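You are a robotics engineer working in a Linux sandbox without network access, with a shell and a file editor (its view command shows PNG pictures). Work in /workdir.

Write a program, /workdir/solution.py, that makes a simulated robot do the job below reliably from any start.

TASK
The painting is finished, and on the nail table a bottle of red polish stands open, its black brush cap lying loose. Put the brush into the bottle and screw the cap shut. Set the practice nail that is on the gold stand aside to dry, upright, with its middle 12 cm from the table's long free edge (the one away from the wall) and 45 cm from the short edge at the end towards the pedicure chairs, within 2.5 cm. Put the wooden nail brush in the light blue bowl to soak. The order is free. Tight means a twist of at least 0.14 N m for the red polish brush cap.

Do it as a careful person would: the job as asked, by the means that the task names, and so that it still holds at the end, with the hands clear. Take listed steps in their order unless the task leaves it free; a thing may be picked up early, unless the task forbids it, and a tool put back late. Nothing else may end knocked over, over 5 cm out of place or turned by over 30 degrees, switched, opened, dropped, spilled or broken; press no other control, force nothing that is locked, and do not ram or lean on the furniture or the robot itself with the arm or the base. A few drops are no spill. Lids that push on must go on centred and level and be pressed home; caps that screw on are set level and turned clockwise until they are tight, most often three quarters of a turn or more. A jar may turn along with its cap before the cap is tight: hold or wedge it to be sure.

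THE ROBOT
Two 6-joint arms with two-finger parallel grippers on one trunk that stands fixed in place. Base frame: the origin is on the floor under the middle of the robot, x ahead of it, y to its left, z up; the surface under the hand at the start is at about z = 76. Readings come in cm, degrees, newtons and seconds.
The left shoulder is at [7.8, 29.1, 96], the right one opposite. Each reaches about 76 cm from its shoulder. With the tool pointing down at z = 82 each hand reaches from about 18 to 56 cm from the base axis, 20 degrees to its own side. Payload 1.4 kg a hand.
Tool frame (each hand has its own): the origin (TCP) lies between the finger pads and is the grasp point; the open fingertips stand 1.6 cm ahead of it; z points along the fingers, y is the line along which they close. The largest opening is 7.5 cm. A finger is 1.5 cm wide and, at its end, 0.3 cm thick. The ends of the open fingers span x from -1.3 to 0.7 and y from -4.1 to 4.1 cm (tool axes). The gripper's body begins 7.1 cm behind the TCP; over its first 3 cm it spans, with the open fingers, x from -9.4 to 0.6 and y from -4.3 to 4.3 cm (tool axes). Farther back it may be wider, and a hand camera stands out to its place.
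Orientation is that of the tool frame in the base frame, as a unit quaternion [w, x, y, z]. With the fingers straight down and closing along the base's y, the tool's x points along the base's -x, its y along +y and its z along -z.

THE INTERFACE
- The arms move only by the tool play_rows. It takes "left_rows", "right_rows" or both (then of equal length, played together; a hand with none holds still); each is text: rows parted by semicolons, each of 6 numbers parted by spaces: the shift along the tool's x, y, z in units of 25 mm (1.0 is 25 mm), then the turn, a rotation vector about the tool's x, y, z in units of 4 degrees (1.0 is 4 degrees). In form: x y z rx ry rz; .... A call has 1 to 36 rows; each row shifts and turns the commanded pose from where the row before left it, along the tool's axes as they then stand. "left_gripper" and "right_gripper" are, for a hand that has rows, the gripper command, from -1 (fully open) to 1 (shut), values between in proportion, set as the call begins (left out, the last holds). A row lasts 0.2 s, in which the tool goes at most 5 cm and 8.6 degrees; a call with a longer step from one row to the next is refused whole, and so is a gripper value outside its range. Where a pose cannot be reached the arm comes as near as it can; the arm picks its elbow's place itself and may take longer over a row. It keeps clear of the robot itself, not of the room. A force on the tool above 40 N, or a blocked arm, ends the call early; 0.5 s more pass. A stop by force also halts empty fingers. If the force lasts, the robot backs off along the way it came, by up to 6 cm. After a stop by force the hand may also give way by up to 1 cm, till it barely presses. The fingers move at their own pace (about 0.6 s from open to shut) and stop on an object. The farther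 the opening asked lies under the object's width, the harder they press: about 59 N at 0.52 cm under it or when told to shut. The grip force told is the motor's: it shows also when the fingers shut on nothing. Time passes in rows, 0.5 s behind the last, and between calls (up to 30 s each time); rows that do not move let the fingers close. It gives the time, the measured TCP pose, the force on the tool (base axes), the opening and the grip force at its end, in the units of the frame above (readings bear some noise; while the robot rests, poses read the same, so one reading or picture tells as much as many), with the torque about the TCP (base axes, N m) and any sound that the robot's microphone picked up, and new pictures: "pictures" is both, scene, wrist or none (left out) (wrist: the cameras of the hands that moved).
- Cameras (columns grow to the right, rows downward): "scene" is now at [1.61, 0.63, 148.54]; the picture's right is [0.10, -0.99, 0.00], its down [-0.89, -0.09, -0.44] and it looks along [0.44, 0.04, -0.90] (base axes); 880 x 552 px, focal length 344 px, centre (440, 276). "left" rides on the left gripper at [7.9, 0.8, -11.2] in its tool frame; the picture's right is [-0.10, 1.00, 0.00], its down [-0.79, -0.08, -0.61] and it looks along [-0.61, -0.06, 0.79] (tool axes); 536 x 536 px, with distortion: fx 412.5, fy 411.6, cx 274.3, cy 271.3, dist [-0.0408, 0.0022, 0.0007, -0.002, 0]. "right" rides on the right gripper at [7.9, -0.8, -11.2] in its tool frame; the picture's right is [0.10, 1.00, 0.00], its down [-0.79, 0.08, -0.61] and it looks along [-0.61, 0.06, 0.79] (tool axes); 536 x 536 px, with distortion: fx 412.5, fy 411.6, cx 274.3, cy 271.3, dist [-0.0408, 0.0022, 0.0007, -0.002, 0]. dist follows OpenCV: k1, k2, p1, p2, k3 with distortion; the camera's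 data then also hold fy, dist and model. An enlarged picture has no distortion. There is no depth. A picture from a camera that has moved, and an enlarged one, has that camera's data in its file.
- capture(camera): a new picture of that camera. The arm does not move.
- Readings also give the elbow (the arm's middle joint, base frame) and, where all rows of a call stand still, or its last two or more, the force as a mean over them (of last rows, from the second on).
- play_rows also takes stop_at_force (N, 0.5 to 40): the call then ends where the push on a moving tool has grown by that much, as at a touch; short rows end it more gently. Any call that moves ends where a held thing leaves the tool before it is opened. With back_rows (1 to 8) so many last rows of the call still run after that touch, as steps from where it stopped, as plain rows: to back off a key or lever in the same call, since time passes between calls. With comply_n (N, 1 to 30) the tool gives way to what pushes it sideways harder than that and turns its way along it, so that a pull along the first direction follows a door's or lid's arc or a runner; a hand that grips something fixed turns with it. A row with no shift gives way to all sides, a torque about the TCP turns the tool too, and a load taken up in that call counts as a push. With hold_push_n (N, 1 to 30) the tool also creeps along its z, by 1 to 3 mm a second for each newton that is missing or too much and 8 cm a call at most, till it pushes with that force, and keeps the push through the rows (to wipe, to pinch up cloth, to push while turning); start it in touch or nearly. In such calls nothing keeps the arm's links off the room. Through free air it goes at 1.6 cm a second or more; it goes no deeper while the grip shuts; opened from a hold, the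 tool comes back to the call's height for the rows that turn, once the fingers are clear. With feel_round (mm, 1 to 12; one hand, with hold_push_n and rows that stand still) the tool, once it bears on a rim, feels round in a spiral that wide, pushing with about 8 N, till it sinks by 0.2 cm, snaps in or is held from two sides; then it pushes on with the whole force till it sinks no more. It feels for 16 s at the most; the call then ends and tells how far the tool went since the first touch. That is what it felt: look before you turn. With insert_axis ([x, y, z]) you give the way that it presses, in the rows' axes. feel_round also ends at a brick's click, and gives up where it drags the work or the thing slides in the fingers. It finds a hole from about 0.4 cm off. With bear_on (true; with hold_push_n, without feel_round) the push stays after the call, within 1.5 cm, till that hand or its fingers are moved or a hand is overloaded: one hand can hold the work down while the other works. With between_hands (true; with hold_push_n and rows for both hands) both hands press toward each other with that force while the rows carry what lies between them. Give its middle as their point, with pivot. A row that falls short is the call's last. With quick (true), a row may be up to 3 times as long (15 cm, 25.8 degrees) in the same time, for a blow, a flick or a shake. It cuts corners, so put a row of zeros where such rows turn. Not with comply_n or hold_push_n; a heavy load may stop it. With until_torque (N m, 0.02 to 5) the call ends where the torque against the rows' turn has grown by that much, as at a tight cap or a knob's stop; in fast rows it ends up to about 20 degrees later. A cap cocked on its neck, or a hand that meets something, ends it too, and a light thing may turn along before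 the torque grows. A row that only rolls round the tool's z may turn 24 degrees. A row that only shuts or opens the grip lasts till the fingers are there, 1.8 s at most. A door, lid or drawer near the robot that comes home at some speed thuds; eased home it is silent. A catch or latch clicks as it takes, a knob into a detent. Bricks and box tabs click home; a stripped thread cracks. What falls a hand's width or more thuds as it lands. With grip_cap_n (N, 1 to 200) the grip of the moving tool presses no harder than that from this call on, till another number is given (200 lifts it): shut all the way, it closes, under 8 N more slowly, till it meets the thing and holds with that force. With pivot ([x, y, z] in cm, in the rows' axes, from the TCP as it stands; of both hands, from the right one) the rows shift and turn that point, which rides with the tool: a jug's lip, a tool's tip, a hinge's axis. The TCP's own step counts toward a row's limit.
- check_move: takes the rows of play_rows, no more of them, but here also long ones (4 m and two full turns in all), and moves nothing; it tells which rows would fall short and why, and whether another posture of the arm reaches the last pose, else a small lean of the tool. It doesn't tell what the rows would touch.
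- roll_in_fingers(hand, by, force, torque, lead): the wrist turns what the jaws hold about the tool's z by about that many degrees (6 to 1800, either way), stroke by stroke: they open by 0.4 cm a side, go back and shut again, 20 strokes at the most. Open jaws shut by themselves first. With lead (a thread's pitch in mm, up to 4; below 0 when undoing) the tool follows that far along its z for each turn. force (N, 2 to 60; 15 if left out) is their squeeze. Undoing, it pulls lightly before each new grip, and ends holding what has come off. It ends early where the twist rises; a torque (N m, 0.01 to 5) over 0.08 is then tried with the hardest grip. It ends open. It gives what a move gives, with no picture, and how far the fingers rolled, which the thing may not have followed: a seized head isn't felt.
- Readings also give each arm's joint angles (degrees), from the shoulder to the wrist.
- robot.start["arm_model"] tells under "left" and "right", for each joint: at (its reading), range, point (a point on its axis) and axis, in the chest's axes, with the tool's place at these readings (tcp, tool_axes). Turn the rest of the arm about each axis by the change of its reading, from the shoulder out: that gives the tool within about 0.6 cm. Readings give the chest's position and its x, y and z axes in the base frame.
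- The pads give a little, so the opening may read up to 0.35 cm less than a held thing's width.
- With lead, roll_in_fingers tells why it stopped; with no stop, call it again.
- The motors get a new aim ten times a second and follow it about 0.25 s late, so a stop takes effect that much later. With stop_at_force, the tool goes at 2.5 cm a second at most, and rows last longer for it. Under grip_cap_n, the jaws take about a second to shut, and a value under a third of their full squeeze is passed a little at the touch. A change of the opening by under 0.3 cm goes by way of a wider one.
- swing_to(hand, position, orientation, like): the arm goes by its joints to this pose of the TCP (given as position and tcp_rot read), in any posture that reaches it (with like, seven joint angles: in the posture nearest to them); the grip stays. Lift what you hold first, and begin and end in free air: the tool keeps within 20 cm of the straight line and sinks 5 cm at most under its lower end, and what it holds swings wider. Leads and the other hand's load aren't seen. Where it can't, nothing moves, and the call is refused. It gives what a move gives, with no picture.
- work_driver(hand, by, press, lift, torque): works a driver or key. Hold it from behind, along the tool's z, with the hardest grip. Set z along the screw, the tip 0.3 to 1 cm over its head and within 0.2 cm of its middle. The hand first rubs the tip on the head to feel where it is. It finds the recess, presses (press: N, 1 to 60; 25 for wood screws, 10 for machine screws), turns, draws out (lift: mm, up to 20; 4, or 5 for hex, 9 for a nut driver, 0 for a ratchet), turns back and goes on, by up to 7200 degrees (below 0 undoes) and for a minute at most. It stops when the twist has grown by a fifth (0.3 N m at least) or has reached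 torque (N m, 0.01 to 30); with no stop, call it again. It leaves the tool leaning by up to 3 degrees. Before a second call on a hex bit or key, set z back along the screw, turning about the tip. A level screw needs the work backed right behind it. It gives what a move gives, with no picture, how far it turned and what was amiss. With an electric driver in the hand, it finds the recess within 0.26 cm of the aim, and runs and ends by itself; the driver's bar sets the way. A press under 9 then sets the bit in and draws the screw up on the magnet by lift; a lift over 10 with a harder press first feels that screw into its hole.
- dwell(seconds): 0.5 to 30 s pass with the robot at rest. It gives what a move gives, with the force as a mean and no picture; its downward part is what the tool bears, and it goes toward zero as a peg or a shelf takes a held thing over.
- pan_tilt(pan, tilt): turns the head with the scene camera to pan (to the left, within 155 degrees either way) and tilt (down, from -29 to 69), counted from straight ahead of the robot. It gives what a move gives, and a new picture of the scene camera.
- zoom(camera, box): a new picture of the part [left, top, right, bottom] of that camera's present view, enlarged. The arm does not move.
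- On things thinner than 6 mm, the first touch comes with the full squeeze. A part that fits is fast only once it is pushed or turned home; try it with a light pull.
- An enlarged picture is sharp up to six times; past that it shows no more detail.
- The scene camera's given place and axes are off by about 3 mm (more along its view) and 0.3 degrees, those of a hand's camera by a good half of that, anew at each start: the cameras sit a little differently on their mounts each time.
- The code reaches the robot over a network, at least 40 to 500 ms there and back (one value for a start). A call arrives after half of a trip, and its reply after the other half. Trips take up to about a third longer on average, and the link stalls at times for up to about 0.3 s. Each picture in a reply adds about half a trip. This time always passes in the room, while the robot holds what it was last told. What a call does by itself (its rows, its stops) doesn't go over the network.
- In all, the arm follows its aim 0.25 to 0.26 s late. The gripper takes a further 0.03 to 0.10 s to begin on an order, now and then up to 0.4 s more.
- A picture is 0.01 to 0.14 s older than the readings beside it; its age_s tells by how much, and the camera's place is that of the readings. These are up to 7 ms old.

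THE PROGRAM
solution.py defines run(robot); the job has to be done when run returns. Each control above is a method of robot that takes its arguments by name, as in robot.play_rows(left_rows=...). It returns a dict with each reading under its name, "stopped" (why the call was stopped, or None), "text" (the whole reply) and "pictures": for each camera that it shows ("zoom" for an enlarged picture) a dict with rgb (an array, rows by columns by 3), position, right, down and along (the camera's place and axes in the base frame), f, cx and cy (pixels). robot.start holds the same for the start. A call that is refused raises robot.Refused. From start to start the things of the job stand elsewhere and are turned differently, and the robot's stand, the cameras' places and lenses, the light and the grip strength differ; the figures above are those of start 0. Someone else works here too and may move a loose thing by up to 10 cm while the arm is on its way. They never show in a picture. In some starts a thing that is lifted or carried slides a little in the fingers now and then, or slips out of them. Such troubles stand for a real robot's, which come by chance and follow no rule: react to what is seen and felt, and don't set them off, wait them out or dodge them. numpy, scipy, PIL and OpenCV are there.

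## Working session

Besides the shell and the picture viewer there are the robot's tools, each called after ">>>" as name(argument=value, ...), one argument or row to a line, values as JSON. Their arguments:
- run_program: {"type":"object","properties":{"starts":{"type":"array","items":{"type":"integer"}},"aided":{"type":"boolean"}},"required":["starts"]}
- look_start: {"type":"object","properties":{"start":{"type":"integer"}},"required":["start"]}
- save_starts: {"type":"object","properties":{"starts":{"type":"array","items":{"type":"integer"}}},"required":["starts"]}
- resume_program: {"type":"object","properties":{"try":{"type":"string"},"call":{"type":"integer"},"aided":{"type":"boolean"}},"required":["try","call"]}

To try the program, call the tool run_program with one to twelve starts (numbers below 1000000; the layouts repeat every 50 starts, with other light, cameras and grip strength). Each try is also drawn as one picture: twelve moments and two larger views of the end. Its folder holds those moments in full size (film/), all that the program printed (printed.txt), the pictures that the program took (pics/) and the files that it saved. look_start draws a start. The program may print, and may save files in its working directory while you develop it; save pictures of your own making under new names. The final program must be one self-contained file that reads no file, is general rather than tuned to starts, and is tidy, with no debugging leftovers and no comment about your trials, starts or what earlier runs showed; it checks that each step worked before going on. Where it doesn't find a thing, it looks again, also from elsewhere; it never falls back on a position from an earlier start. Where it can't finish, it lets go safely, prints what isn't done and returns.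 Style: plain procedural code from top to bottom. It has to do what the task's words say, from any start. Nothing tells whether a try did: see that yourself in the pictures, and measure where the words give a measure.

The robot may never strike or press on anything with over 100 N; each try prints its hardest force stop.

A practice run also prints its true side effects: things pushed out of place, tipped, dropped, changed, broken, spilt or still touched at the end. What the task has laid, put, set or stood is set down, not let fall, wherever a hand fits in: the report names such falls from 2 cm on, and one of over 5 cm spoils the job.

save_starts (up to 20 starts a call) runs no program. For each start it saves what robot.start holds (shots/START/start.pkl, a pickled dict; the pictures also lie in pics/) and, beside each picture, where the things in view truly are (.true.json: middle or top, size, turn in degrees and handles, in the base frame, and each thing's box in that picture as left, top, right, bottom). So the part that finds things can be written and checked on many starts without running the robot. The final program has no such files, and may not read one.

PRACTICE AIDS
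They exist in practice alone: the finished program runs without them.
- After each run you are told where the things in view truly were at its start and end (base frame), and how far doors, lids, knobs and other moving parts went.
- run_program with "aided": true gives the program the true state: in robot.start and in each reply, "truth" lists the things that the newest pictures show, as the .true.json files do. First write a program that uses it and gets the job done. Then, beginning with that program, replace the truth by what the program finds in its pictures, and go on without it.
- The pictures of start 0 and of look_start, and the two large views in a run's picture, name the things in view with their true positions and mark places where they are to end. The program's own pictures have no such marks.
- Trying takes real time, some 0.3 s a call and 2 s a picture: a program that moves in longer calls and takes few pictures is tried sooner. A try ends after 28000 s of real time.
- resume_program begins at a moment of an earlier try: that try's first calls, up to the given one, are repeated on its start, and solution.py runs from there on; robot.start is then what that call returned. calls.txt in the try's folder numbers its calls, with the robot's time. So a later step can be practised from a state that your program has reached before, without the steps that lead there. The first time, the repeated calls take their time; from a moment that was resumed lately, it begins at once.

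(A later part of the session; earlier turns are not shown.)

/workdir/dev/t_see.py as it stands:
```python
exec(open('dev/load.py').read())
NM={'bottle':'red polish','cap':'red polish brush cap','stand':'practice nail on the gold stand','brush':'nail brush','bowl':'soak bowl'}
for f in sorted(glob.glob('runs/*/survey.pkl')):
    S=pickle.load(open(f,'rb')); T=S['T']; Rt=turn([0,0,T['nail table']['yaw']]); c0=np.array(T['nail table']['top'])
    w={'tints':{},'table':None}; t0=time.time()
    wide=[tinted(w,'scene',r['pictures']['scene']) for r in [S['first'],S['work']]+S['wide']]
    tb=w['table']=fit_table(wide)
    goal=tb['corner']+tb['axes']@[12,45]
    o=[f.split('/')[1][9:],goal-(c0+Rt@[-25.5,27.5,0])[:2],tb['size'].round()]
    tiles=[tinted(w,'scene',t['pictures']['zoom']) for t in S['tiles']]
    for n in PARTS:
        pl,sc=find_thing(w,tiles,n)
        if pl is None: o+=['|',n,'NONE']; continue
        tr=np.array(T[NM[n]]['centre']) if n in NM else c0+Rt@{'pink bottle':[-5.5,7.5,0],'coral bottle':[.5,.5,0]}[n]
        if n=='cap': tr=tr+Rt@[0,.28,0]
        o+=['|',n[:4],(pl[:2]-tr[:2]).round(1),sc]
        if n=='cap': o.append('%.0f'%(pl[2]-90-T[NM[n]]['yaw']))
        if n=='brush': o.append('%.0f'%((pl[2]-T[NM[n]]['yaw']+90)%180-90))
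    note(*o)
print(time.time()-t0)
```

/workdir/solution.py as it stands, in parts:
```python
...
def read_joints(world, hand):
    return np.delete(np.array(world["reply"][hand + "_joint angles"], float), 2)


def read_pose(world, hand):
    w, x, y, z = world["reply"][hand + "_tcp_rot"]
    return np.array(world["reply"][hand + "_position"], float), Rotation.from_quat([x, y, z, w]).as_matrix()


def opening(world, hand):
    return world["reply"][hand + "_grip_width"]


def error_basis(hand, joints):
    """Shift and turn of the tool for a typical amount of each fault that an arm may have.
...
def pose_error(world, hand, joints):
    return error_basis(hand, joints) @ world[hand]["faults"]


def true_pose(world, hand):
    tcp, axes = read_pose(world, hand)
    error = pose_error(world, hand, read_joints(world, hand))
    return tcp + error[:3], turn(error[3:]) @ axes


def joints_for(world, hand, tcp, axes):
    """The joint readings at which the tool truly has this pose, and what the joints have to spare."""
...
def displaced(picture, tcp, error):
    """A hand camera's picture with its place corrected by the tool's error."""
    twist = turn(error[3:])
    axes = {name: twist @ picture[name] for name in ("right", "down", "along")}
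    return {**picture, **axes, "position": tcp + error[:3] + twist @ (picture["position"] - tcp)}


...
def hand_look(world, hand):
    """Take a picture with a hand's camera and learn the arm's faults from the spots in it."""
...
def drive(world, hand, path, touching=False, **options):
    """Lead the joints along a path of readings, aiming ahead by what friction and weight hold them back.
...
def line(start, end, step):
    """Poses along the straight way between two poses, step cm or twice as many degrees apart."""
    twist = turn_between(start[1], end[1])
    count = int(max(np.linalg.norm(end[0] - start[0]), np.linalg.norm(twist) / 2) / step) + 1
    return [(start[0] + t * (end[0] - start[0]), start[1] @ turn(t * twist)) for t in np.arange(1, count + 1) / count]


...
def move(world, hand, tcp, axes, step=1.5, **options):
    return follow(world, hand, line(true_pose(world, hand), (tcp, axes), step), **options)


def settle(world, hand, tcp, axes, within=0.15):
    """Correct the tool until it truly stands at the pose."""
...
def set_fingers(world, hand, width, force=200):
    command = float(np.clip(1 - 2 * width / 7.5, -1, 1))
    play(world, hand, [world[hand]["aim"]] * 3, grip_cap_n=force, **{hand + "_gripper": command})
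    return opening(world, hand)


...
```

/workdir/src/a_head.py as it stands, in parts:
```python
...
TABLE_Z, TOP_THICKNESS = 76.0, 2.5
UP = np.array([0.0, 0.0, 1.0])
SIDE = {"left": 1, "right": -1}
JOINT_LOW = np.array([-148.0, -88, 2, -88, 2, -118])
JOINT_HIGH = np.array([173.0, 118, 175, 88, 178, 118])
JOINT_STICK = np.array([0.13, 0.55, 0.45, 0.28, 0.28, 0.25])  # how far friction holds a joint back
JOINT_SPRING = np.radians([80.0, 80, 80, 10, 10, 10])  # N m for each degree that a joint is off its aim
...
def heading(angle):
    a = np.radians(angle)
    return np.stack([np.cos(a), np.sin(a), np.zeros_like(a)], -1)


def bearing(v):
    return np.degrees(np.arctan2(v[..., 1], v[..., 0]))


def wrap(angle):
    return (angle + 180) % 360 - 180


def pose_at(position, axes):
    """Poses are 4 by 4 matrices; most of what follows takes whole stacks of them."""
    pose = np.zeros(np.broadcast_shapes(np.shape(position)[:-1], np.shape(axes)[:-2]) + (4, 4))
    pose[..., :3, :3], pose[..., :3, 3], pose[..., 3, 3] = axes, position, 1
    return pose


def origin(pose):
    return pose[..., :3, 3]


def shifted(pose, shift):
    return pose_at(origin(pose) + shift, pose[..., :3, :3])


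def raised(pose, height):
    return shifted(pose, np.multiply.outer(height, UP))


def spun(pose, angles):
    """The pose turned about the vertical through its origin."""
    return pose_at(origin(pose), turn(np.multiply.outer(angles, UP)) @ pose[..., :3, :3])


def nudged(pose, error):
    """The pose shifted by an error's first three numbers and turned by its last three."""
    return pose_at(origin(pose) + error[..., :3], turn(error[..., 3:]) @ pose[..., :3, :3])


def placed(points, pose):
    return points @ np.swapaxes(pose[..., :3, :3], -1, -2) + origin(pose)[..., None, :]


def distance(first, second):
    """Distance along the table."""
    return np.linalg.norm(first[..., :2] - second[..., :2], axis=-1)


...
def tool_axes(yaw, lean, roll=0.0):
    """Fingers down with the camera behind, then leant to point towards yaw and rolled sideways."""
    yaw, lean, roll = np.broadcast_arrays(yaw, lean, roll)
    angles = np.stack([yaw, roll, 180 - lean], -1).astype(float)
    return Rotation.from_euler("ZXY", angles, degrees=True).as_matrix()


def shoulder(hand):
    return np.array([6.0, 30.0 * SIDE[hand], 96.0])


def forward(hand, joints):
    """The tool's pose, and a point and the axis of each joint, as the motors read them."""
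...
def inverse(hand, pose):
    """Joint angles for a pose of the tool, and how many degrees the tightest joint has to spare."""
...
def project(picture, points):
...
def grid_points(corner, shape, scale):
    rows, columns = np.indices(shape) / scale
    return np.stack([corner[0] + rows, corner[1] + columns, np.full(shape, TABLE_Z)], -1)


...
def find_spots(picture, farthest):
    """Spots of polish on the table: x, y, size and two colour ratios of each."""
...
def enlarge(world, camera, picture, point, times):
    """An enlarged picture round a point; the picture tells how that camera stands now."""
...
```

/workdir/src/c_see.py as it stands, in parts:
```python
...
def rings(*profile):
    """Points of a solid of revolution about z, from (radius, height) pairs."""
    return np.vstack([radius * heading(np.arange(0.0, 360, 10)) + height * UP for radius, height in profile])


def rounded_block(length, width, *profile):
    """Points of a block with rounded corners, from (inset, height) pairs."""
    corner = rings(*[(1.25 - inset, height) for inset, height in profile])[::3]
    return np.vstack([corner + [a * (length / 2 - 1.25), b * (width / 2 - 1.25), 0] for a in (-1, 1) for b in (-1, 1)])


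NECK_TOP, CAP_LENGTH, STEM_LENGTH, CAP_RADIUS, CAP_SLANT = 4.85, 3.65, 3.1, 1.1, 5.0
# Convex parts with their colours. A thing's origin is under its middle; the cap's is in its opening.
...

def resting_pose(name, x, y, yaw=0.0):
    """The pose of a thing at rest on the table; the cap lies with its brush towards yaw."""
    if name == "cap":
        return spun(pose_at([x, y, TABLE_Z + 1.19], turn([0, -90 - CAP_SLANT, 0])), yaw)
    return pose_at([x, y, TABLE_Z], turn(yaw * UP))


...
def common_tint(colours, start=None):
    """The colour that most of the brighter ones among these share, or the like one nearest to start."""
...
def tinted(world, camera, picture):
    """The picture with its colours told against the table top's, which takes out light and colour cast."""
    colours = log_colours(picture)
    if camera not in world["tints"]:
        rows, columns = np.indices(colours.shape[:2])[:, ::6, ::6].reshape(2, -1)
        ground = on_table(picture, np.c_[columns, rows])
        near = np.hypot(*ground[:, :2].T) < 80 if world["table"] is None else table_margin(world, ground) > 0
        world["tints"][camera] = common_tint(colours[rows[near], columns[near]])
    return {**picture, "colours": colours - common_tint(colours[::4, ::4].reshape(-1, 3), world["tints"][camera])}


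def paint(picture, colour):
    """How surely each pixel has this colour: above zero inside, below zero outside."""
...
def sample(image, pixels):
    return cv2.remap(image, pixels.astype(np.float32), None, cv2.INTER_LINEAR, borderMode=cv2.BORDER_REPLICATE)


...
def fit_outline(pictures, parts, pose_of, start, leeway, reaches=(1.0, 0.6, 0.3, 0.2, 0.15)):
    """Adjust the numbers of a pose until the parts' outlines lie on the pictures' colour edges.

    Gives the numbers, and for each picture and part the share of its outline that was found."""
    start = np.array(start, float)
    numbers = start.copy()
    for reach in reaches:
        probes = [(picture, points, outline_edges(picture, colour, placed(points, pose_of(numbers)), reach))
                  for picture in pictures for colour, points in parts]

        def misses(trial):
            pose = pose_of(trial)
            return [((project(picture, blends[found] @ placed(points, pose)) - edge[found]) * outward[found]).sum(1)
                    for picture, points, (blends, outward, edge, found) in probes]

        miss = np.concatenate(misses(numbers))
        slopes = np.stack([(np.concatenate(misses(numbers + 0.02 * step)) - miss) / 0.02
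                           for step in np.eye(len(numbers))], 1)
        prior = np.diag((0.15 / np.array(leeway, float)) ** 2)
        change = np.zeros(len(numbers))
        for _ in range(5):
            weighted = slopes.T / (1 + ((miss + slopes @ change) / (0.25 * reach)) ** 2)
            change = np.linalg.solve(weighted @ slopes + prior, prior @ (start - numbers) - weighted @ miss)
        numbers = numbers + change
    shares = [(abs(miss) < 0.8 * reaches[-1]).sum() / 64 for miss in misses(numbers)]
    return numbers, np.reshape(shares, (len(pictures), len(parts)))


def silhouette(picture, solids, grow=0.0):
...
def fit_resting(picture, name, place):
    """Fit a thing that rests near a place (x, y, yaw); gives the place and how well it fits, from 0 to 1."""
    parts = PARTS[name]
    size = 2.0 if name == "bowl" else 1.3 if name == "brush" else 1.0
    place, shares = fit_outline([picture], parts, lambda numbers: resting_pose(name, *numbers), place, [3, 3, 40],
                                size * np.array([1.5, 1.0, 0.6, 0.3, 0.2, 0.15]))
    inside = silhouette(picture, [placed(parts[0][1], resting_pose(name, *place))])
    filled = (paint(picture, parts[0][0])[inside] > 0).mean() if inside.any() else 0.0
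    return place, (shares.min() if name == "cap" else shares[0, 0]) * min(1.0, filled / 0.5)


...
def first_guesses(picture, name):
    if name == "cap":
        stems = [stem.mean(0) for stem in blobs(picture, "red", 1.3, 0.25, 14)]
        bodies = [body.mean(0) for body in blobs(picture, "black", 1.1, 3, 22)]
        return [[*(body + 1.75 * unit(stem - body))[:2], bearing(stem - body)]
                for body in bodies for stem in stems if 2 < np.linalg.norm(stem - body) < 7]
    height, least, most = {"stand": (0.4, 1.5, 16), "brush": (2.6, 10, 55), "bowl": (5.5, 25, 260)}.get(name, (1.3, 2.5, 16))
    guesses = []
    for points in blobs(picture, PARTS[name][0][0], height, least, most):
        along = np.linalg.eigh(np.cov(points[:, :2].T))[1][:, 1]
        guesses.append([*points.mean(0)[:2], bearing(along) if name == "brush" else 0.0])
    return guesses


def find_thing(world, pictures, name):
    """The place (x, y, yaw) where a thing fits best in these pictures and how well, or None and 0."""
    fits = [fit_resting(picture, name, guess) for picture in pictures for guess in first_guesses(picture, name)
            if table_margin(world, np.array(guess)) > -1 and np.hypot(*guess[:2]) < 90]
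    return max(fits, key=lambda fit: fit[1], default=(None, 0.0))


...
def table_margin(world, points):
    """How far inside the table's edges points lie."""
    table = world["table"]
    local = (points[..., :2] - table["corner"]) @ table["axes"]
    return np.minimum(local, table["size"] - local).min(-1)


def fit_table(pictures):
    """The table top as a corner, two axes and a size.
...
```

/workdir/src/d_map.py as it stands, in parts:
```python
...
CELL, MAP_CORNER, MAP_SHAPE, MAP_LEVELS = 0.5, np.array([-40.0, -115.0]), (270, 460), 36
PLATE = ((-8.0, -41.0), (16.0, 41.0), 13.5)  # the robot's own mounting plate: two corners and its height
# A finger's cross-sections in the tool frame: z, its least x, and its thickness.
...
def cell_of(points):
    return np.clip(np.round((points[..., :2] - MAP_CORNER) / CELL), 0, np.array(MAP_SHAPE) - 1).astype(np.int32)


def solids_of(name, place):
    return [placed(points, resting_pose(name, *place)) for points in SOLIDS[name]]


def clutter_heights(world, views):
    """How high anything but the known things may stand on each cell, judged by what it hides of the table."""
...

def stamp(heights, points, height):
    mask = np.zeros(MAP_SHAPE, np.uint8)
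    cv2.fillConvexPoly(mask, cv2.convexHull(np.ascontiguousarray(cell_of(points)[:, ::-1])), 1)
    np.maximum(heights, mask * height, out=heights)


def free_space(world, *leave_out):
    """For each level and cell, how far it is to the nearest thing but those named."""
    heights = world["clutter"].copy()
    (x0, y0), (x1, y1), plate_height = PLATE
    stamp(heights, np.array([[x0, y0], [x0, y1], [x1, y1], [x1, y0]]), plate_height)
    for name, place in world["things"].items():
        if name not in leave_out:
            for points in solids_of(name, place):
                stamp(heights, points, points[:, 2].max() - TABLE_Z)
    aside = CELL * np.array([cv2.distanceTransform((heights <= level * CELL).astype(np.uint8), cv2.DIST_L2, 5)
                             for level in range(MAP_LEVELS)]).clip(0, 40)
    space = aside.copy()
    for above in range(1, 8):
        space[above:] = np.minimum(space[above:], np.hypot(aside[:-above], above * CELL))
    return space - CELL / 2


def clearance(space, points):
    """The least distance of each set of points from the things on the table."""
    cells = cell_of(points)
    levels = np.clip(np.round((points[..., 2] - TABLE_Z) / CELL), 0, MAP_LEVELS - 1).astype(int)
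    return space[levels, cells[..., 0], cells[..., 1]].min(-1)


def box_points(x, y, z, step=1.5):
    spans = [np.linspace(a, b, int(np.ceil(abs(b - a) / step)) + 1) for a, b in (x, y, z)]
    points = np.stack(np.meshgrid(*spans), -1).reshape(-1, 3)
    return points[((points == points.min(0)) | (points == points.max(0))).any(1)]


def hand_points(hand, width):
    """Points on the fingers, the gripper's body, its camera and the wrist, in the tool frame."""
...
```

```bash
cd /workdir && python3 - <<'E'
s=open('src/c_see.py').read()
a=s.index('NECK_TOP, CAP_LENGTH'); b=s.index('def resting_pose')
s=s[:a]+'''NECK_TOP, CAP_SEAT, STEM_LENGTH, CAP_SLANT = 4.85, 4.25, 3.1, 5.0
POLISH = rings((1.44, 2.4))
CAP_BODY = rings((1.1, 0), (1.1, 1.15), (0.86, 3.5), (0.72, 3.65))
CAP_STEM = rings((0.14, 0), (0.19, -2.5), (0.15, -STEM_LENGTH))
BOTTLE_BODY = rings((1.72, 0), (1.72, 3.2))
BOWL_WALL = rings((3.5, 0), (6.4, 2.0), (7.1, 5.6), (6.2, 5.6))
# A thing's convex parts: colour, points, and the share of the outline that usually shows.
# Its origin is under its middle; the cap's is in its opening.
PARTS = {
    "bottle": [("red", POLISH, 0.55), ("dark", rings((0.76, NECK_TOP)), 0.7)],
    "capped bottle": [("black", CAP_BODY + CAP_SEAT * UP, 0.7), ("red", POLISH, 0.2)],
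    "cap": [("black", CAP_BODY, 0.85), ("red", CAP_STEM, 0.7)],
    "stand": [("gold", rings((1.88, 0), (1.9, 0.45), (1.75, 0.6)), 0.6)],
    "brush": [("wood", rounded_block(9.5, 3.6, (0.2, 1.4), (0, 1.8), (0, 2.9), (0.45, 3.4)), 0.6)],
    "bowl": [("blue", rings((6.95, 5.5)), 0.7)],
    "pink bottle": [("pink", POLISH, 0.4)],
    "coral bottle": [("coral", POLISH, 0.4)],
}
# Convex solids that hold each thing whole, for keeping clear of it.
SOLIDS = {
    "bottle": [BOTTLE_BODY, rings((0.8, 3.2), (0.8, NECK_TOP))],
    "cap": [CAP_BODY, CAP_STEM],
    "stand": [rings((1.9, 0), (1.9, 0.6)), rings((1.2, 0.6), (1.2, 2.7))],
    "brush": [rounded_block(9.5, 3.6, (0, 0), (0, 3.4))],
    "bowl": [BOWL_WALL],
    **dict.fromkeys(["capped bottle", "pink bottle", "coral bottle"], [BOTTLE_BODY, rings((1.1, 3.2), (1.1, 7.8))]),
}


'''+s[b:]
s=s.replace("for picture in pictures for colour, points in parts]","for picture in pictures for colour, points, _ in parts]")
s=s.replace('''    return place, (shares.min() if name == "cap" else shares[0, 0]) * min(1.0, filled / 0.5)''','''    return place, (shares[0] / [part[2] for part in parts]).min() * min(1.0, filled / 0.4)''')
s=s.replace("how well it fits, from 0 to 1.","how well it fits, about 1 at best.")
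s=s.replace('''    height, least, most = {"stand": (0.4, 1.5, 16), "brush": (2.6, 10, 55), "bowl": (5.5, 25, 260)}.get(name, (1.3, 2.5, 16))
''','''    height, least, most = {"stand": (0.4, 1.5, 16), "brush": (2.6, 10, 55), "bowl": (5.5, 25, 260),
                           "capped bottle": (6.1, 3, 14)}.get(name, (1.8, 2.5, 16))
''')
s=s.replace('''    return {**picture, "colours": colours - common_tint(colours[::4, ::4].reshape(-1, 3), world["tints"][camera])}
''','''    colours -= common_tint(colours[::4, ::4].reshape(-1, 3), world["tints"][camera])
    clipped = (picture["rgb"][..., 0] > 248) & (picture["rgb"][..., 2] < 240)
    colours[clipped, 0] = np.maximum(colours[clipped, 0], 0)
    return {**picture, "colours": colours}
''')
open('src/c_see.py','w').write(s)

s=open('src/d_map.py').read()
a=s.index('def stamp'); b=s.index('    aside = CELL')
s=s[:a]+'''def footprint(points):
    mask = np.zeros(MAP_SHAPE, np.uint8)
    return cv2.fillConvexPoly(mask, cv2.convexHull(np.ascontiguousarray(cell_of(points)[:, ::-1])), 1) > 0


def free_space(world, *leave_out):
    """For each level and cell, how far it is to the nearest thing but those named."""
    heights = np.maximum(world["clutter"], PLATE_HEIGHT * footprint(PLATE))
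    for name in world["things"].keys() - leave_out:
        place = world["things"][name]
        for points in solids_of(name, place):
            hollow = footprint(rings((5.6, 0)) + place) & (name == "bowl")
            heights = np.maximum(heights, (points[:, 2].max() - TABLE_Z) * (footprint(points) & ~hollow))
'''+s[b:]
s=s.replace('''PLATE = ((-8.0, -41.0), (16.0, 41.0), 13.5)  # the robot's own mounting plate: two corners and its height''','''PLATE, PLATE_HEIGHT = np.array([[-8, -41], [-8, 41], [16, 41], [16, -41]]), 13.5  # the arms stand on it''')
open('src/d_map.py','w').write(s)
E
cat > src/e_plan.py <<'E'
# ---------------------------------------------------------------- choosing grasps and ways

TURNS = np.arange(0.0, 360, 15)
# How each thing is taken: the point that the fingers aim at, their opening, the bounds of its width,
# the squeeze in newtons, and in how many of the turns it is the same to them.
HOLDS = {
    "cap": dict(point=[0, 0, 1.5], opening=4.5, widths=(1.6, 2.5), squeeze=25, alike=1),
    "stand": dict(point=[0, 0, 1.0], opening=5.6, widths=(3.1, 4.1), squeeze=20, alike=len(TURNS)),
    "brush": dict(point=[0, 0, 2.3], opening=6.2, widths=(2.8, 5.2), squeeze=25, alike=2),
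}
TOUCH = 0.2  # how far the tool is sent beyond what it is to touch
CAP_LEAN = -33  # with this lean the cap can be brought upright without the camera meeting the table


def grasps_of(name):
    """Poses of the tool in a thing's own frame, and the yaw, lean and roll of each."""
    yaws = {"cap": [0, 180], "stand": [0], "brush": [0, -15, 15, -30, 30]}[name]
    rolls = [0, -12, 12, -24, 24] if name == "brush" else [0]
    leans = [CAP_LEAN] * (name == "cap") + [-15, 0, 15, 28, 40, 48]
    angles = np.array([(yaw, lean, roll) for yaw in yaws for lean in leans for roll in rolls], float)
    axes, hold, rest = tool_axes(*angles.T), HOLDS[name], resting_pose(name, 0, 0)
    point = placed(np.array([hold["point"]]), rest)[0]
    depth = -(axes[:, 2] @ hand_points("left", hold["opening"]).T).min(1)
    back = np.maximum(TABLE_Z + depth - point[2], 0) / axes[:, 2, 2]
    return np.linalg.inv(rest) @ pose_at(point + back[:, None] * axes[..., 2], axes), angles


def pose_costs(world, hand, poses, width, space):
    """How awkward each pose of the tool is, by what it leaves the joints and how near other things come."""
    flat = poses.reshape(-1, 4, 4)
    costs = np.full(len(flat), np.inf)
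    hopeful = np.flatnonzero(inverse(hand, flat)[1] > -8)
    points = hand_points(hand, width)
    for first in range(0, len(hopeful), 1000):
        some = hopeful[first:first + 1000]
        spare = joints_for(world, hand, flat[some])[1]
        clear = clearance(space, placed(points, flat[some]))
        costs[some] = np.where((spare > 3) & (clear > 0.4), 25 / spare.clip(3, 30) + 3 / clear.clip(0.4, 4), np.inf)
    return costs.reshape(poses.shape[:-2])


def free_spots(world, space, start, end):
    """Bare places on the table with room round them, those with the least detour first."""
    ground = grid_points(MAP_CORNER, MAP_SHAPE, 1 / CELL)
    room = np.minimum(space[0], CELL * ndimage.distance_transform_edt(world["bare"]) + 1)
    spots = ground[::10, ::10][((room > 7.5) & (table_margin(world, ground) > 9))[::10, ::10]]
    detours = distance(spots, start) + distance(spots, end)
    order = np.argsort(detours)[:20]
    if not len(order):
        raise RuntimeError("no free place is seen on the table")
    return spots[order], detours[order]


def plan_carry(world, name, targets, into=None):
    """The hand, its pose at the grasp, where the thing is to go, and whether that is one of the targets.

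    Otherwise it is a stop from which the other hand or another grasp gets it there more easily."""
    grasps, angles = grasps_of(name)
    hold, (x, y, yaw) = HOLDS[name], world["things"][name]
    space = free_space(world, name)

    def costs(poses, chosen, room=space):
        """By hand, pose of the thing and grasp."""
        table = np.full((2, *poses.shape[:-2], len(grasps)), np.inf)
        for row, hand, some in zip(table, SIDE, np.broadcast_to(chosen, (2, len(grasps)))):
            row[..., some] = pose_costs(world, hand, poses[..., None, :, :] @ grasps[some], hold["opening"], room)
        return table

    dislike = (wrap(2 * angles[:, 0]) / 30) ** 2 + (angles[:, 1] / 50) ** 2 + (angles[:, 2] / 10) ** 2
    turns = TURNS.reshape(hold["alike"], -1).T
    sources = spun(resting_pose(name, x, y, yaw), turns[0])
    take = costs(sources, True) + dislike
    taken = np.sort(take.min(1), 1)[:, :12].max(1, keepdims=True).clip(0, 1e3) >= take.min(1)
    last = angles[:, :2] @ [1, 0] == 180 if name == "cap" else taken | (dislike < 1)
    if name == "cap":
        last &= angles[:, 1] == CAP_LEAN
    put = costs(targets, last, free_space(world, name, into))
    direct = take.min(1) + put.min(1)
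    if direct.min() > 9:
        spots, detours = free_spots(world, space, origin(sources[0]), origin(targets[0]))
        stops = np.array([spun(resting_pose(name, *spot[:2]), alike) for spot in spots for alike in turns])
        rest = costs(stops, taken | last)
        onward = (rest.min(2) + dislike + put.min(1)[:, None]).min((0, 2)).clip(0, 50)
        total = take.min(1)[:, None] + rest.min(2) + (onward + 0.03 * detours.repeat(len(turns)))[:, None]
        note("plan", name, direct.min(), total.min(), take.min((1, 2)), put.min((1, 2)))  # DEBUG
        if total.min() < direct.min():
            side, stop, grasp = np.unravel_index(total.argmin(), total.shape)
            source, target = sources[take[side, :, grasp].argmin()], stops[stop, rest[side, stop, :, grasp].argmin()]
            note(" relay", list(SIDE)[side], angles[grasp], origin(target), onward[stop])  # DEBUG
            return list(SIDE)[side], source @ grasps[grasp], target, False
    if np.isinf(direct.min()):
        raise RuntimeError("neither hand can get at the " + name)
    side, grasp = np.unravel_index(direct.argmin(), direct.shape)
    source, target = sources[take[side, :, grasp].argmin()], targets[put[side, :, grasp].argmin()]
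    note(" direct", name, list(SIDE)[side], angles[grasp], direct.min())  # DEBUG
    return list(SIDE)[side], source @ grasps[grasp], target, True


def lifted_way(way, points, space, floor):
    """The way raised until the points clear everything and keep above floor, and its highest underside."""
    cloud = placed(points, way)
    under = cloud[..., 2].min(1)
    heights = np.maximum(under, TABLE_Z + floor) + np.arange(0, 18, CELL)[:, None]
    clear = np.array([clearance(space, cloud + (height - under)[:, None, None] * UP) for height in heights])
    growth = 0.25 * np.arange(len(way))
    margin = np.minimum(np.minimum(clear[0, 0] + growth, clear[0, -1] + growth[::-1]) - 0.3, 2.0)
    height = ndimage.maximum_filter1d(np.where(clear >= margin, heights, heights[-1]).min(0), 3)
    height = np.minimum(np.maximum.accumulate(height), np.maximum.accumulate(height[::-1])[::-1])
    return raised(way, height - under), height.max()


def travel(world, hand, goal, floor):
    """Rise, and cross to above the goal, with the hand and its load at least floor over the table.

    A load is taken round what stands between rather than high over it."""
    start, load = true_pose(world, hand), world[hand]["load"]
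    first, last = read_joints(world, hand), joints_for(world, hand, goal)[0]
    count = int(max(abs(last - first).max() / 7, distance(origin(start), origin(goal)) / (2 if load else 3.5))) + 2
    joints = np.linspace(first, last, count)
    way = nudged(forward(hand, joints)[0], pose_error(world, hand, joints))
    way[:, 2, 3] = np.linspace(start[2, 3], goal[2, 3], count)
    points = hand_points(hand, opening(world, hand))
    if load:
        corners = np.vstack(SOLIDS[load["name"]])
        points = np.vstack([points, placed(box_points(*zip(corners.min(0), corners.max(0))), load["pose"])])
    inward = np.sin(np.linspace(0, np.pi, count))[:, None] * heading(bearing(shoulder(hand) - origin(way)))
    space = free_space(world)
    ways = [(*lifted_way(shifted(way, bow * inward), points, space, floor), bow) for bow in ((0, 4, 8, 12) if load else (0,))]
    way = min(ways, key=lambda found: found[1] + 0.15 * found[2])[0]
    note("  travel", hand, [(round(w[1] - TABLE_Z, 1).item(), w[2]) for w in ways], level=1 if load else 2)  # DEBUG
    drive(world, hand, joints_for(world, hand, np.concatenate([line(start, way[0], 1.5 if load else 2.5), way]))[0])


E
cat > src/f_survey.py <<'E'
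# ---------------------------------------------------------------- looking round

HIGH = 12.0  # an empty hand crosses the table at this height
FOUND = 0.5  # the least fit at which a thing counts as seen


def arm_solids(world):
    """Boxes round the upper arms and forearms."""
    cube = box_points(*[(-4.5, 4.5)] * 3, 9)
    points = [forward(hand, read_joints(world, hand))[1] for hand in SIDE]
    return [np.vstack([arm[link] + cube, arm[link + 1] + cube]) for arm in points for link in (1, 2)]


def hold_out(world, hand, azimuth, reach, height, lean=5, yaw=0):
    """Bring the hand to a place in free air, told from its shoulder."""
    pose = pose_at(shoulder(hand) * [1, 1, 0] + reach * heading(azimuth) + (TABLE_Z + height) * UP,
                   tool_axes(azimuth + yaw, lean))
    if np.linalg.norm(origin(pose) - origin(true_pose(world, hand))) > 4:
        travel(world, hand, pose, HIGH + 2)


def park(world):
    """Turn both arms out to the sides, along the table's edge."""
    facing = 0 if world["table"] is None else bearing(world["table"]["axes"][:, 0])
    for hand, side in SIDE.items():
        hold_out(world, hand, np.clip(facing + 90 * side, -135, 135), 25, 26)


def turn_head(world, pan):
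    reply = world["robot"].pan_tilt(pan=float(pan), tilt=55)
    return tinted(world, "scene", reply["pictures"]["scene"])


def scene_look(world):
    return tinted(world, "scene", world["robot"].capture(camera="scene")["pictures"]["scene"])


def work_area(world):
    """Points of the table within about an arm's length."""
    ground = grid_points(MAP_CORNER, MAP_SHAPE, 1 / CELL)[::4, ::4]
    near = np.minimum(*[distance(ground, shoulder(hand)) for hand in SIDE]) < 76
    return ground[near & (np.hypot(ground[..., 0], ground[..., 1]) < 82) & (table_margin(world, ground) > 0)]


def find_table(world):
    """Measure the table, and leave the head turned to where the work is."""
    facing = 0.0
    for _ in range(2):
        park(world)
        world["table"] = fit_table([turn_head(world, facing + pan) for pan in (0, -45, 45)])
        if world["table"] is None:
            raise RuntimeError("the table is not seen")
        facing = bearing(world["table"]["axes"][:, 0])
        if abs(facing) < 15:
            break
    turn_head(world, bearing(work_area(world).mean(0)))


def scene_tiles(world, view):
    """Enlarged pictures that together cover the work area."""
    size = np.array(view["rgb"].shape[1::-1])
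    tile = size * min(view["f"] / 1100, 1)
    area = work_area(world)
    pixels = project(view, area[abs((area - area.mean(0))[:, :2] @ world["table"]["axes"][:, 1]) < 50])
    low, high = pixels.min(0).clip(0, size - tile), (pixels.max(0) - tile).clip(0, size - tile)
    lefts, tops = [np.linspace(a, b, int(np.ceil(abs(b - a) / (0.85 * c))) + 1) for a, b, c in zip(low, high, tile)]
    for left in lefts:
        for top in tops:
            box = [int(left), int(top), int(left + tile[0]), int(top + tile[1])]
            yield tinted(world, "scene", world["robot"].zoom(camera="scene", box=box)["pictures"]["zoom"])


def note_things(world, pictures, view=None):
    """Add what these pictures show of the things not yet found; the scene view serves for a closer look."""
    things = world["things"]
    for name in [name for name in PARTS if name not in things]:
        place, fit = find_thing(world, pictures, name)
        if fit > FOUND / 2 and view is not None and name in ("bottle", "capped bottle", "cap"):
            close = enlarge(world, "scene", view, [*place[:2], TABLE_Z + 3], 6)
            place, fit = fit_resting(tinted(world, "scene", close), name, place)
        if fit > FOUND:
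            things[name] = place
        world.setdefault("fits", {})[name] = fit  # DEBUG


def look_over(world):
    """Search the work area with the scene camera for things, and for spots to steer the hands by."""
    view = scene_look(world)
    tiles = list(scene_tiles(world, view))
    for spot in np.vstack([find_spots(tile, 130) for tile in tiles]):
        if not (distance(world["spots"], spot) < 0.4).any():
            world["spots"] = np.vstack([world["spots"], spot])
    note_things(world, tiles, view)
    return view


def look_from_hand(world, hand):
    """Pictures of the work area from several poses of a hand, which also teach the arm's faults."""
    side = SIDE[hand]
    middle = bearing(work_area(world).mean(0) - shoulder(hand))
    pictures = []
    for swing, reach, lean, yaw in ((15, 28, 5, 0), (0, 34, -10, -70), (-10, 44, 30, 0), (15, 38, 0, 60)):
        hold_out(world, hand, middle + side * swing, reach, 17, lean, side * yaw)
        pictures.append(tinted(world, hand, hand_look(world, hand)))
    park(world)
    return pictures


def all_found(world):
    things = world["things"].keys()
    return {"stand", "brush", "bowl"} <= things and ("capped bottle" in things or {"bottle", "cap"} <= things)


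def draw_map(world, views):
    world["clutter"] = clutter_heights(world, views)
    ground = grid_points(MAP_CORNER, MAP_SHAPE, 1 / CELL)
    bare = np.any([sample(paint(view, "table"), project(view, ground)) > 0 for view in views], 0)
    world["bare"] = ndimage.binary_closing(ndimage.binary_opening(bare), iterations=6)


def survey(world):
    """Find the things anew: with the arms to the sides, then ahead, then with the hands' cameras."""
    park(world)
    world["things"] = {}
    views = [look_over(world)]
    if not all_found(world):
        for hand in SIDE:
            hold_out(world, hand, 0, 44, 30, 30)
        views.append(look_over(world))
        park(world)
    for hand in SIDE:
        if not all_found(world):
            note_things(world, look_from_hand(world, hand))
    draw_map(world, views)
    note("survey", *[x for n, p in world["things"].items() for x in ("|", n, p.round(1), world["fits"][n])])  # DEBUG


def check_places(world, picture):
    """Object if the picture shows bare table where a thing should stand."""
    bare = (paint(picture, "table") > 0) & ~silhouette(picture, arm_solids(world))
    for name, place in world["things"].items():
        points = placed(PARTS[name][0][1], resting_pose(name, *place))
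        depth = (points.mean(0) - picture["position"]) @ picture["along"]
        patch = cv2.distanceTransform((bare & silhouette(picture, [points])).astype(np.uint8), cv2.DIST_L2, 3).max()
        note("   bare", name, patch * depth / picture["f"], level=1 if patch * depth / picture["f"] > 0.35 else 3)  # DEBUG
        if patch * depth / picture["f"] > 0.65:
            raise RuntimeError("the %s is no longer where it was" % name)


def watch(world, hand):
    """Check the scene, and give the picture of the hand's camera."""
    check_places(world, scene_look(world))
    return tinted(world, hand, hand_look(world, hand))


def find_again(world, picture, name):
    """How far a hand's picture shows a thing from where it is thought to be."""
    place, fit = fit_resting(picture, name, world["things"][name])
    shift = (place - world["things"][name]) * [1, 1, 0]
    note("  again", name, place - world["things"][name], fit, picture["spots"])  # DEBUG
    if fit < FOUND / 2 or np.linalg.norm(shift) > 1.5:
        raise RuntimeError("the %s is not where it was seen" % name)
    return shift


E
cat > src/g_work.py <<'E'
# ---------------------------------------------------------------- taking and setting down

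LOW = 2.0  # a load is carried at this height where nothing is in its way


def pick_up(world, hand, name, pose):
    hold = HOLDS[name]
    travel(world, hand, pose, HIGH)
    set_fingers(world, hand, hold["opening"])
    watch(world, hand)
    move(world, hand, raised(pose, 4.5))
    shift = find_again(world, watch(world, hand), name)
    if np.linalg.norm(shift) > 0.5:
        pose, world["things"][name] = shifted(pose, shift), world["things"][name] + shift
        move(world, hand, raised(pose, 4.5))
    settle(world, hand, raised(pose, 1.2), 0.25)
    find_again(world, tinted(world, hand, hand_look(world, hand)), name)
    if np.linalg.norm(move(world, hand, raised(pose, -TOUCH), 0.5, touching=True)) > 0.9:
        raise RuntimeError("the fingers do not get down round the " + name)
    held = np.linalg.inv(pose) @ resting_pose(name, *world["things"].pop(name))
    width = set_fingers(world, hand, 0, hold["squeeze"])
    note(" grip", name, width, origin(true_pose(world, hand)) - origin(pose))  # DEBUG
    if not hold["widths"][0] < width < hold["widths"][1]:
        set_fingers(world, hand, hold["opening"])
        raise RuntimeError("the fingers have not got hold of the " + name)
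    world[hand]["load"] = {"name": name, "pose": held}


def check_load(world, hand):
    name = world[hand]["load"]["name"]
    if opening(world, hand) < 0.6:
        raise RuntimeError("the %s has slipped out of the fingers" % name)


def tool_for(world, hand, target):
    """The pose of the tool that gives its load the target pose."""
    return target @ np.linalg.inv(world[hand]["load"]["pose"])


def release(world, hand):
    name = world[hand]["load"]["name"]
    world[hand]["load"] = None
    set_fingers(world, hand, HOLDS[name]["opening"])
    move(world, hand, raised(true_pose(world, hand), 5), 1.0)


def set_down(world, hand, target, floor=LOW, beyond=TOUCH):
    pose = tool_for(world, hand, target)
    travel(world, hand, pose, floor)
    check_load(world, hand)
    watch(world, hand)
    settle(world, hand, raised(pose, 1.5), 0.3)
    miss = move(world, hand, raised(pose, -beyond), 0.4, touching=True)
    note(" down", miss)  # DEBUG
    release(world, hand)


def carry(world, name, targets, into=None):
    """Take a thing a stage on its way; gives hand and target if it is now held for the last one."""
    hand, pose, target, final = plan_carry(world, name, targets, into)
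    pick_up(world, hand, name, pose)
    if final:
        return hand, target
    set_down(world, hand, target)
    return None, None


def let_go(world):
    """After a setback, set down whatever a hand still holds, on a place that is seen to be free."""
    for hand in SIDE:
        load = world[hand]["load"]
        if load and opening(world, hand) < 0.6:
            world[hand]["load"] = None
        elif load:
            travel(world, hand, true_pose(world, hand), 8)
            before, world["things"] = world["things"], {}
            view = look_over(world)
            world["things"].pop(load["name"], None)
            clutter = world["clutter"]
            draw_map(world, [view])
            here = origin(true_pose(world, hand))
            spots, detours = free_spots(world, free_space(world), here, here)
            world["things"], world["clutter"] = {**before, **world["things"]}, clutter
            stops = np.array([spun(resting_pose(load["name"], *spot[:2]), TURNS) for spot in spots])
            costs = pose_costs(world, hand, tool_for(world, hand, stops), 6, free_space(world)) + 0.03 * detours[:, None]
            if np.isinf(costs.min()):
                raise RuntimeError("no free place for the %s is within reach" % load["name"])
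            set_down(world, hand, stops.reshape(-1, 4, 4)[costs.argmin()], 8)


# ---------------------------------------------------------------- the polish

PRESS = 35.0  # newtons on the cap, so that the table holds the bottle against the twist
TIGHT = 0.14  # N m


def measure_cap(world, hand):
    """Find how the cap lies in the fingers."""
    tool, held = true_pose(world, hand), world[hand]["load"]["pose"]
    read, error = read_pose(world, hand), pose_error(world, hand, read_joints(world, hand))
    wide = displaced(world["robot"].capture(camera=hand)["pictures"][hand], read, error)
    picture = tinted(world, hand, displaced(enlarge(world, hand, wide, origin(tool @ held), 1.8), read, error))

    def pose_of(numbers):
        return tool @ nudged(np.eye(4), numbers) @ held

    numbers, shares = fit_outline([picture], PARTS["cap"], pose_of, np.zeros(6), [0.3, 0.1, 0.2, 1, 8, 1],
                                  (1.0, 0.6, 0.3, 0.2, 0.12, 0.08, 0.06))
    note(" in hand", numbers, shares[0], "tilt", np.degrees(np.arccos(pose_of(numbers)[2, 2])), truth_of(world, hand, "cap"))  # DEBUG
    keep("cap%d" % world["reply"]["time_s"], (picture, tool, held, truth_of(world, hand, "cap")))  # DEBUG
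    world[hand]["load"]["pose"] = nudged(np.eye(4), numbers) @ held


def put_cap_on(world, hand, seat):
    """Lower the brush through the neck until the cap sits on it."""
    travel(world, hand, true_pose(world, hand), 3)
    check_load(world, hand)
    measure_cap(world, hand)
    entry = NECK_TOP - CAP_SEAT + STEM_LENGTH
    pose = tool_for(world, hand, seat)
    travel(world, hand, raised(pose, entry + 1.5), NECK_TOP + 1.5)
    check_load(world, hand)
    watch(world, hand)
    settle(world, hand, raised(pose, entry + 0.6))
    p = watch(world, hand)
    keep("hover%d" % world["reply"]["time_s"], (p, true_pose(world, hand), world[hand]["load"]["pose"], seat, truth_of(world, hand, "cap", "bottle")))  # DEBUG
    settle(world, hand, raised(pose, entry + 0.3), 0.1)
    note(" hover", p["spots"], truth_of(world, hand, "cap", "bottle"))  # DEBUG
    for height, leeway in ((entry - 0.8, 0.45), (NECK_TOP - CAP_SEAT + 0.3, 0.5), (-0.3, 0.9)):
        miss = move(world, hand, raised(pose, height), 0.25, touching=True)
        note("  lower", height, miss, truth_of(world, hand, "cap", "bottle"))  # DEBUG
        if np.linalg.norm(miss) > leeway:
            move(world, hand, raised(pose, entry + 1.5), 0.4)
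            raise RuntimeError("the brush does not go into the neck")
    release(world, hand)


def pressing(hand, joints, force):
    """The aims at which joints that stand at these angles push the tool down with this force."""
    pose, points, hinges = forward(hand, joints)
    levers = np.cross(hinges, origin(pose)[..., None, :] - points)[..., 2] / 100
    return joints - np.asarray(force)[..., None] * levers / JOINT_SPRING


def cap_grip(place, yaws, lean):
    axes = tool_axes(yaws, lean)
    return pose_at([*place[:2], TABLE_Z + 6.2] - 0.8 * axes[..., 2], axes)


def plan_strokes(world):
    """The hand, lean, first yaw and sweep with which the cap is best turned."""
    place, space = world["things"]["capped bottle"], free_space(world, "capped bottle")
    plans = []
    for hand in SIDE:
        yaws = bearing(place - shoulder(hand)) + np.arange(90, -91, -15)
        for lean in (0, 10, 20, 30, 40, 50):
            poses = cap_grip(place, yaws, lean)
            aims = pressing(hand, joints_for(world, hand, poses)[0], PRESS)
            costs = pose_costs(world, hand, poses, 4.5, space)
            costs[((aims < JOINT_LOW + 3) | (aims > JOINT_HIGH - 3)).any(1)] = np.inf
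            plans += [(costs[i:i + steps + 1].max() + (lean / 20) ** 2 + 20 / steps, hand, lean, yaws[i], 15 * steps)
                      for steps in (2, 4, 6, 8) for i in range(len(yaws) - steps)]
    note("strokes", *min(plans))  # DEBUG
    if np.isinf(min(plans)[0]):
        raise RuntimeError("neither hand can turn the cap where it stands")
    return min(plans)[1:]


def stroke(world, hand, sweep):
    """Grip the cap, press the bottle onto the table and turn; gives the twist after every 30 degrees."""
    start, twists = true_pose(world, hand), []
    try:
        if not 1.4 < set_fingers(world, hand, 0) < 2.5:
            raise RuntimeError("the fingers have not got hold of the cap")
        drive(world, hand, pressing(hand, read_joints(world, hand), np.linspace(3, PRESS, 8)), touching=True)
        state(world, hand, "press", start)  # DEBUG
        for _ in range(sweep // 30):
            path = joints_for(world, hand, spun(true_pose(world, hand), np.linspace(-5, -31, 6)))[0]
            drive(world, hand, pressing(hand, path, PRESS), touching=True)
            joints = read_joints(world, hand)
            torques = JOINT_SPRING * (pressing(hand, path[-1], PRESS) - pressing(hand, joints, PRESS))
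            twists.append(torques @ (path[-1] - path[-2]) / 5.2)
            state(world, hand, "  %.2f" % twists[-1], start)  # DEBUG
    finally:
        drive(world, hand, np.linspace(world[hand]["aim"], read_joints(world, hand), 8), touching=True)
        set_fingers(world, hand, 4.5)
    return np.array(twists)


def screw_cap(world):
    hand, lean, yaw, sweep = plan_strokes(world)
    things = world["things"]
    pose = cap_grip(things["capped bottle"], yaw, lean)
    travel(world, hand, pose, HIGH)
    set_fingers(world, hand, 4.5)
    find_again(world, watch(world, hand), "capped bottle")
    settle(world, hand, raised(pose, 3.5), 0.4)
    free = None
    for turned in range(sweep, 560 + sweep, sweep):
        move(world, hand, pose)
        things["capped bottle"] += find_again(world, tinted(world, hand, hand_look(world, hand)), "capped bottle")
        pose = cap_grip(things["capped bottle"], yaw, lean)
        settle(world, hand, pose, 0.1)
        twists = stroke(world, hand, sweep)
        free = twists if free is None else np.minimum(free, twists)
        if turned > 480:
            break
        drive(world, hand, joints_for(world, hand, cap_grip(things["capped bottle"], yaw + np.arange(-sweep, 1, 7.5), lean))[0])
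    world["tight"] = True


def polish_shut(world):
    return world["tight"] and "capped bottle" in world["things"]


def shut_polish(world):
    if "capped bottle" in world["things"]:
        screw_cap(world)
        return
    need(world, "bottle", "cap")
    world["tight"] = False
    seats = spun(raised(resting_pose("bottle", *world["things"]["bottle"]), CAP_SEAT), TURNS)
    hand, seat = carry(world, "cap", seats, "bottle")
    if hand:
        put_cap_on(world, hand, seat)


# ---------------------------------------------------------------- the nail brush and the practice nail

def need(world, *names):
    for name in names:
        if name not in world["things"]:
            raise RuntimeError("the %s is not found" % name)


def brush_soaks(world):
    things = world["things"]
    return {"brush", "bowl"} <= things.keys() and distance(things["brush"], things["bowl"]) < 3.5


def soak_brush(world):
    need(world, "brush", "bowl")
    hand, target = carry(world, "brush", spun(raised(resting_pose("bowl", *world["things"]["bowl"]), 1.2), TURNS))
    if hand:
        set_down(world, hand, target, 7.5, 0.6)


def drying_place(world):
    return world["table"]["corner"] + world["table"]["axes"] @ [12, 45]


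def nail_dries(world):
    return "stand" in world["things"] and distance(world["things"]["stand"], drying_place(world)) < 1


def dry_nail(world):
    need(world, "stand")
    hand, target = carry(world, "stand", spun(resting_pose("stand", *drying_place(world)), TURNS))
    if hand:
        set_down(world, hand, target)


E
cat > src/z_run.py <<'E'
# ---------------------------------------------------------------- the whole job

JOBS = {
    "screwing the red polish shut": (polish_shut, shut_polish),
    "putting the nail brush in the bowl": (brush_soaks, soak_brush),
    "setting the practice nail aside": (nail_dries, dry_nail),
}


def new_world(robot):
    world = {"robot": robot, "reply": robot.start, "spots": np.zeros((0, 5)), "tints": {}, "table": None,
             "things": {}, "clutter": np.zeros(MAP_SHAPE), "tight": False}
    for hand in SIDE:
        joints = read_joints(world, hand)
        count = error_basis(hand, joints).shape[1]
        world[hand] = {"aim": joints, "drag": np.zeros(6), "sag": np.zeros(6), "stick": JOINT_STICK,
                       "faults": np.zeros(count), "doubt": np.eye(count), "load": None}
    return world


def run(robot):
    world = new_world(robot)
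    tries = dict.fromkeys(JOBS, 0)
    undone = list(JOBS)
    for _ in range(30):
        try:
            let_go(world)
            if world["table"] is None:
                find_table(world)
            survey(world)
            for hand in SIDE:
                if not world[hand]["faults"].any():
                    look_from_hand(world, hand)
            save_world(world)  # DEBUG
            undone = [job for job, (done, _) in JOBS.items() if not done(world)]
            job = next((job for job in undone if tries[job] < MOST_TRIES), None)
            if job is None:
                break
            tries[job] += 1
            JOBS[job][1](world)
        except (RuntimeError, robot.Refused) as setback:
            print("Setback: %s." % setback)
            note("SETBACK", world["reply"]["time_s"], setback)  # DEBUG
    print("Not done: %s." % "; ".join(undone) if undone else "All three jobs are done.")
E
cat > src/dbg.py <<'E'
import pickle, time
LEVEL = 1
MOST_TRIES = 5
def _f(a):
    if isinstance(a, np.ndarray): return np.array2string(a, precision=2, suppress_small=True, max_line_width=300, separator=' ').replace('  ', ' ').replace('  ', ' ').replace('[ ', '[').replace(' ]', ']')
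    if isinstance(a, (float, np.floating)): return '%.2f' % a
    return str(a)
def note(*a, level=1):
    with open('log.txt' if level <= LEVEL else 'more.txt', 'a') as f: f.write(' '.join(_f(x) for x in a) + '\n')
    if level <= LEVEL: note(*a, level=9)
def _slim(o):
    if isinstance(o, dict): return {k: _slim(v) for k, v in o.items() if k != 'robot' and not (isinstance(v, np.ndarray) and v.dtype == np.float32 and v.ndim == 2)}
    if isinstance(o, tuple): return tuple(_slim(v) for v in o)
    if isinstance(o, np.ndarray) and o.dtype == np.float32: return o.astype(np.float16)
    return o
def keep(name, obj):
    pickle.dump(_slim(obj), open(name + '.pkl', 'wb'))
def save_world(world):
    keep('world%03d' % world['reply']['time_s'], world)
NM={'bottle':'red polish','cap':'red polish brush cap','stand':'practice nail on the gold stand','brush':'nail brush','bowl':'soak bowl'}
def truth_of(world, hand, *names):
    if 'truth' not in world['robot'].start: return None
    t = {x['name']: x for x in world['robot'].capture(camera=hand).get('truth', [])}
    return [(*t[NM[n]]['centre'], t[NM[n]]['yaw'], t[NM[n]]['tilt']) if NM[n] in t else None for n in names]
def state(world, h, tag, start):
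    r = world['reply']; p = true_pose(world, h); o = truth_of(world, h, 'bottle', 'cap')
    rel = wrap(o[1][3] - o[0][3]) if o and None not in o else None
    tilt = np.degrees((p[:3, :3] @ start[:3, :3].T)[:2, 2])
    note(' ', tag, origin(p) - origin(start), tilt.round(1), np.array(r[h + '_contact_force']), r[h + '_ft_torque'][2], 'w', r[h + '_grip_width'], o and o[0], o and o[1] and o[1][2], 'rel', rel)


E
cat > dev/mk.sh <<'E'
#!/bin/bash
# mk.sh [experiment.py] : all sources + debug helpers (+ an experiment's run)
cd /workdir; cat src/a_head.py src/dbg.py $(ls src/[b-z]_*.py) "$@" > solution.py; python3 -m py_compile solution.py
E
dev/mk.sh; python3 dev/t_see.py 2>&1 | tail -3
```

```text
    tr=np.array(T[NM[n]]['centre']) if n in NM else c0+Rt@{'pink bottle':[-5.5,7.5,0],'coral bottle':[.5,.5,0]}[n]
                                                          ~~~~~~~~~~~~~~~~~~~~~~~~~~~~~~~~~~~~~~~~~~~~~~~~~~~~~^^^
KeyError: 'capped bottle'
```

>>> run_program(
  starts=[28],
  aided=true,
)

```text
start 28: the program ran to its end; ended at 740 s after 425 calls; force stops 1, the hardest at 40 N; side effects: polish red tipped; polish red was pushed out of place; something was spilt; picture: runs/020_start28/film.png
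truly, at the start (base frame, cm): red polish middle [33.9, -6.3, 78.4], turned 85.0 degrees; practice nail on the gold stand middle [55.9, -21.6, 77.3], turned -172.0 degrees; nail table top [60.5, -12.5, 76.0], turned 0.0 degrees; nail brush middle [63.1, -3.1, 77.7], turned -10.0 degrees; soak bowl middle [40.2, -39.6, 78.8], turned -28.0 degrees; red polish brush cap middle [40.3, -15.1, 77.1], turned 0.0 degrees; practice nail on the grey stand middle [54.7, -28.5, 77.3], turned 0.0 degrees; pink polish brush cap middle [55.0, -5.0, 80.2], turned -90.0 degrees; coral polish brush cap middle [61.0, -12.0, 80.2], turned -70.0 degrees; practice nail on the black stand middle [55.9, -36.0, 77.3], turned 0.0 degrees; pink polish middle [55.0, -5.0, 78.4], turned -90.0 degrees; coral polish middle [61.0, -12.0, 78.4], turned -70.0 degrees; practice nail on the green stand middle [65.0, -25.0, 77.3], turned 0.0 degrees; practice nail on the blue stand middle [67.0, -34.0, 77.3], turned 0.0 degrees
truly, at the end (base frame, cm): red polish middle [41.4, 3.8, 77.6], turned 52.0 degrees; practice nail on the gold stand middle [34.6, 14.9, 77.3], turned -55.0 degrees; nail table top [60.5, -12.5, 76.0], turned 0.0 degrees; nail brush middle [40.3, -39.6, 79.4], turned 168.0 degrees; soak bowl middle [40.2, -39.6, 78.8], turned -28.0 degrees
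truly, parts that move: nail lamp key slides from 0 (shut) to 2 (open) mm: -0 at the start, -0 to -0 on the way, -0 at the end; massage lotion pump slides from 0 (shut) to 13 (open) mm: -0 at the start, -0 to -0 on the way, -0 at the end; sanitiser spray trigger turns from 0 (shut) to 20 (open) degrees: -0 at the start, -0 to -0 on the way, -0 at the end
Setback: the brush does not go into the neck.
Setback: the capped bottle is not where it was seen.
Setback: the right arm stopped short (stopped in row 8 (right hand): the arm was blocked; the commanded pose is now the measured one).
Setback: the right arm stopped short (out of reach).
Setback: the right arm stopped short (stopped in row 8 (right hand): the arm was blocked; the commanded pose is now the measured one).
Setback: the right arm stopped short (out of reach).
Setback: the right arm stopped short (stopped in row 1 (right hand): the force on the tool passed its limit at 40 N (the readings are from after the stop); the commanded pose is now the measured one).
Not done: screwing the red polish shut.
```

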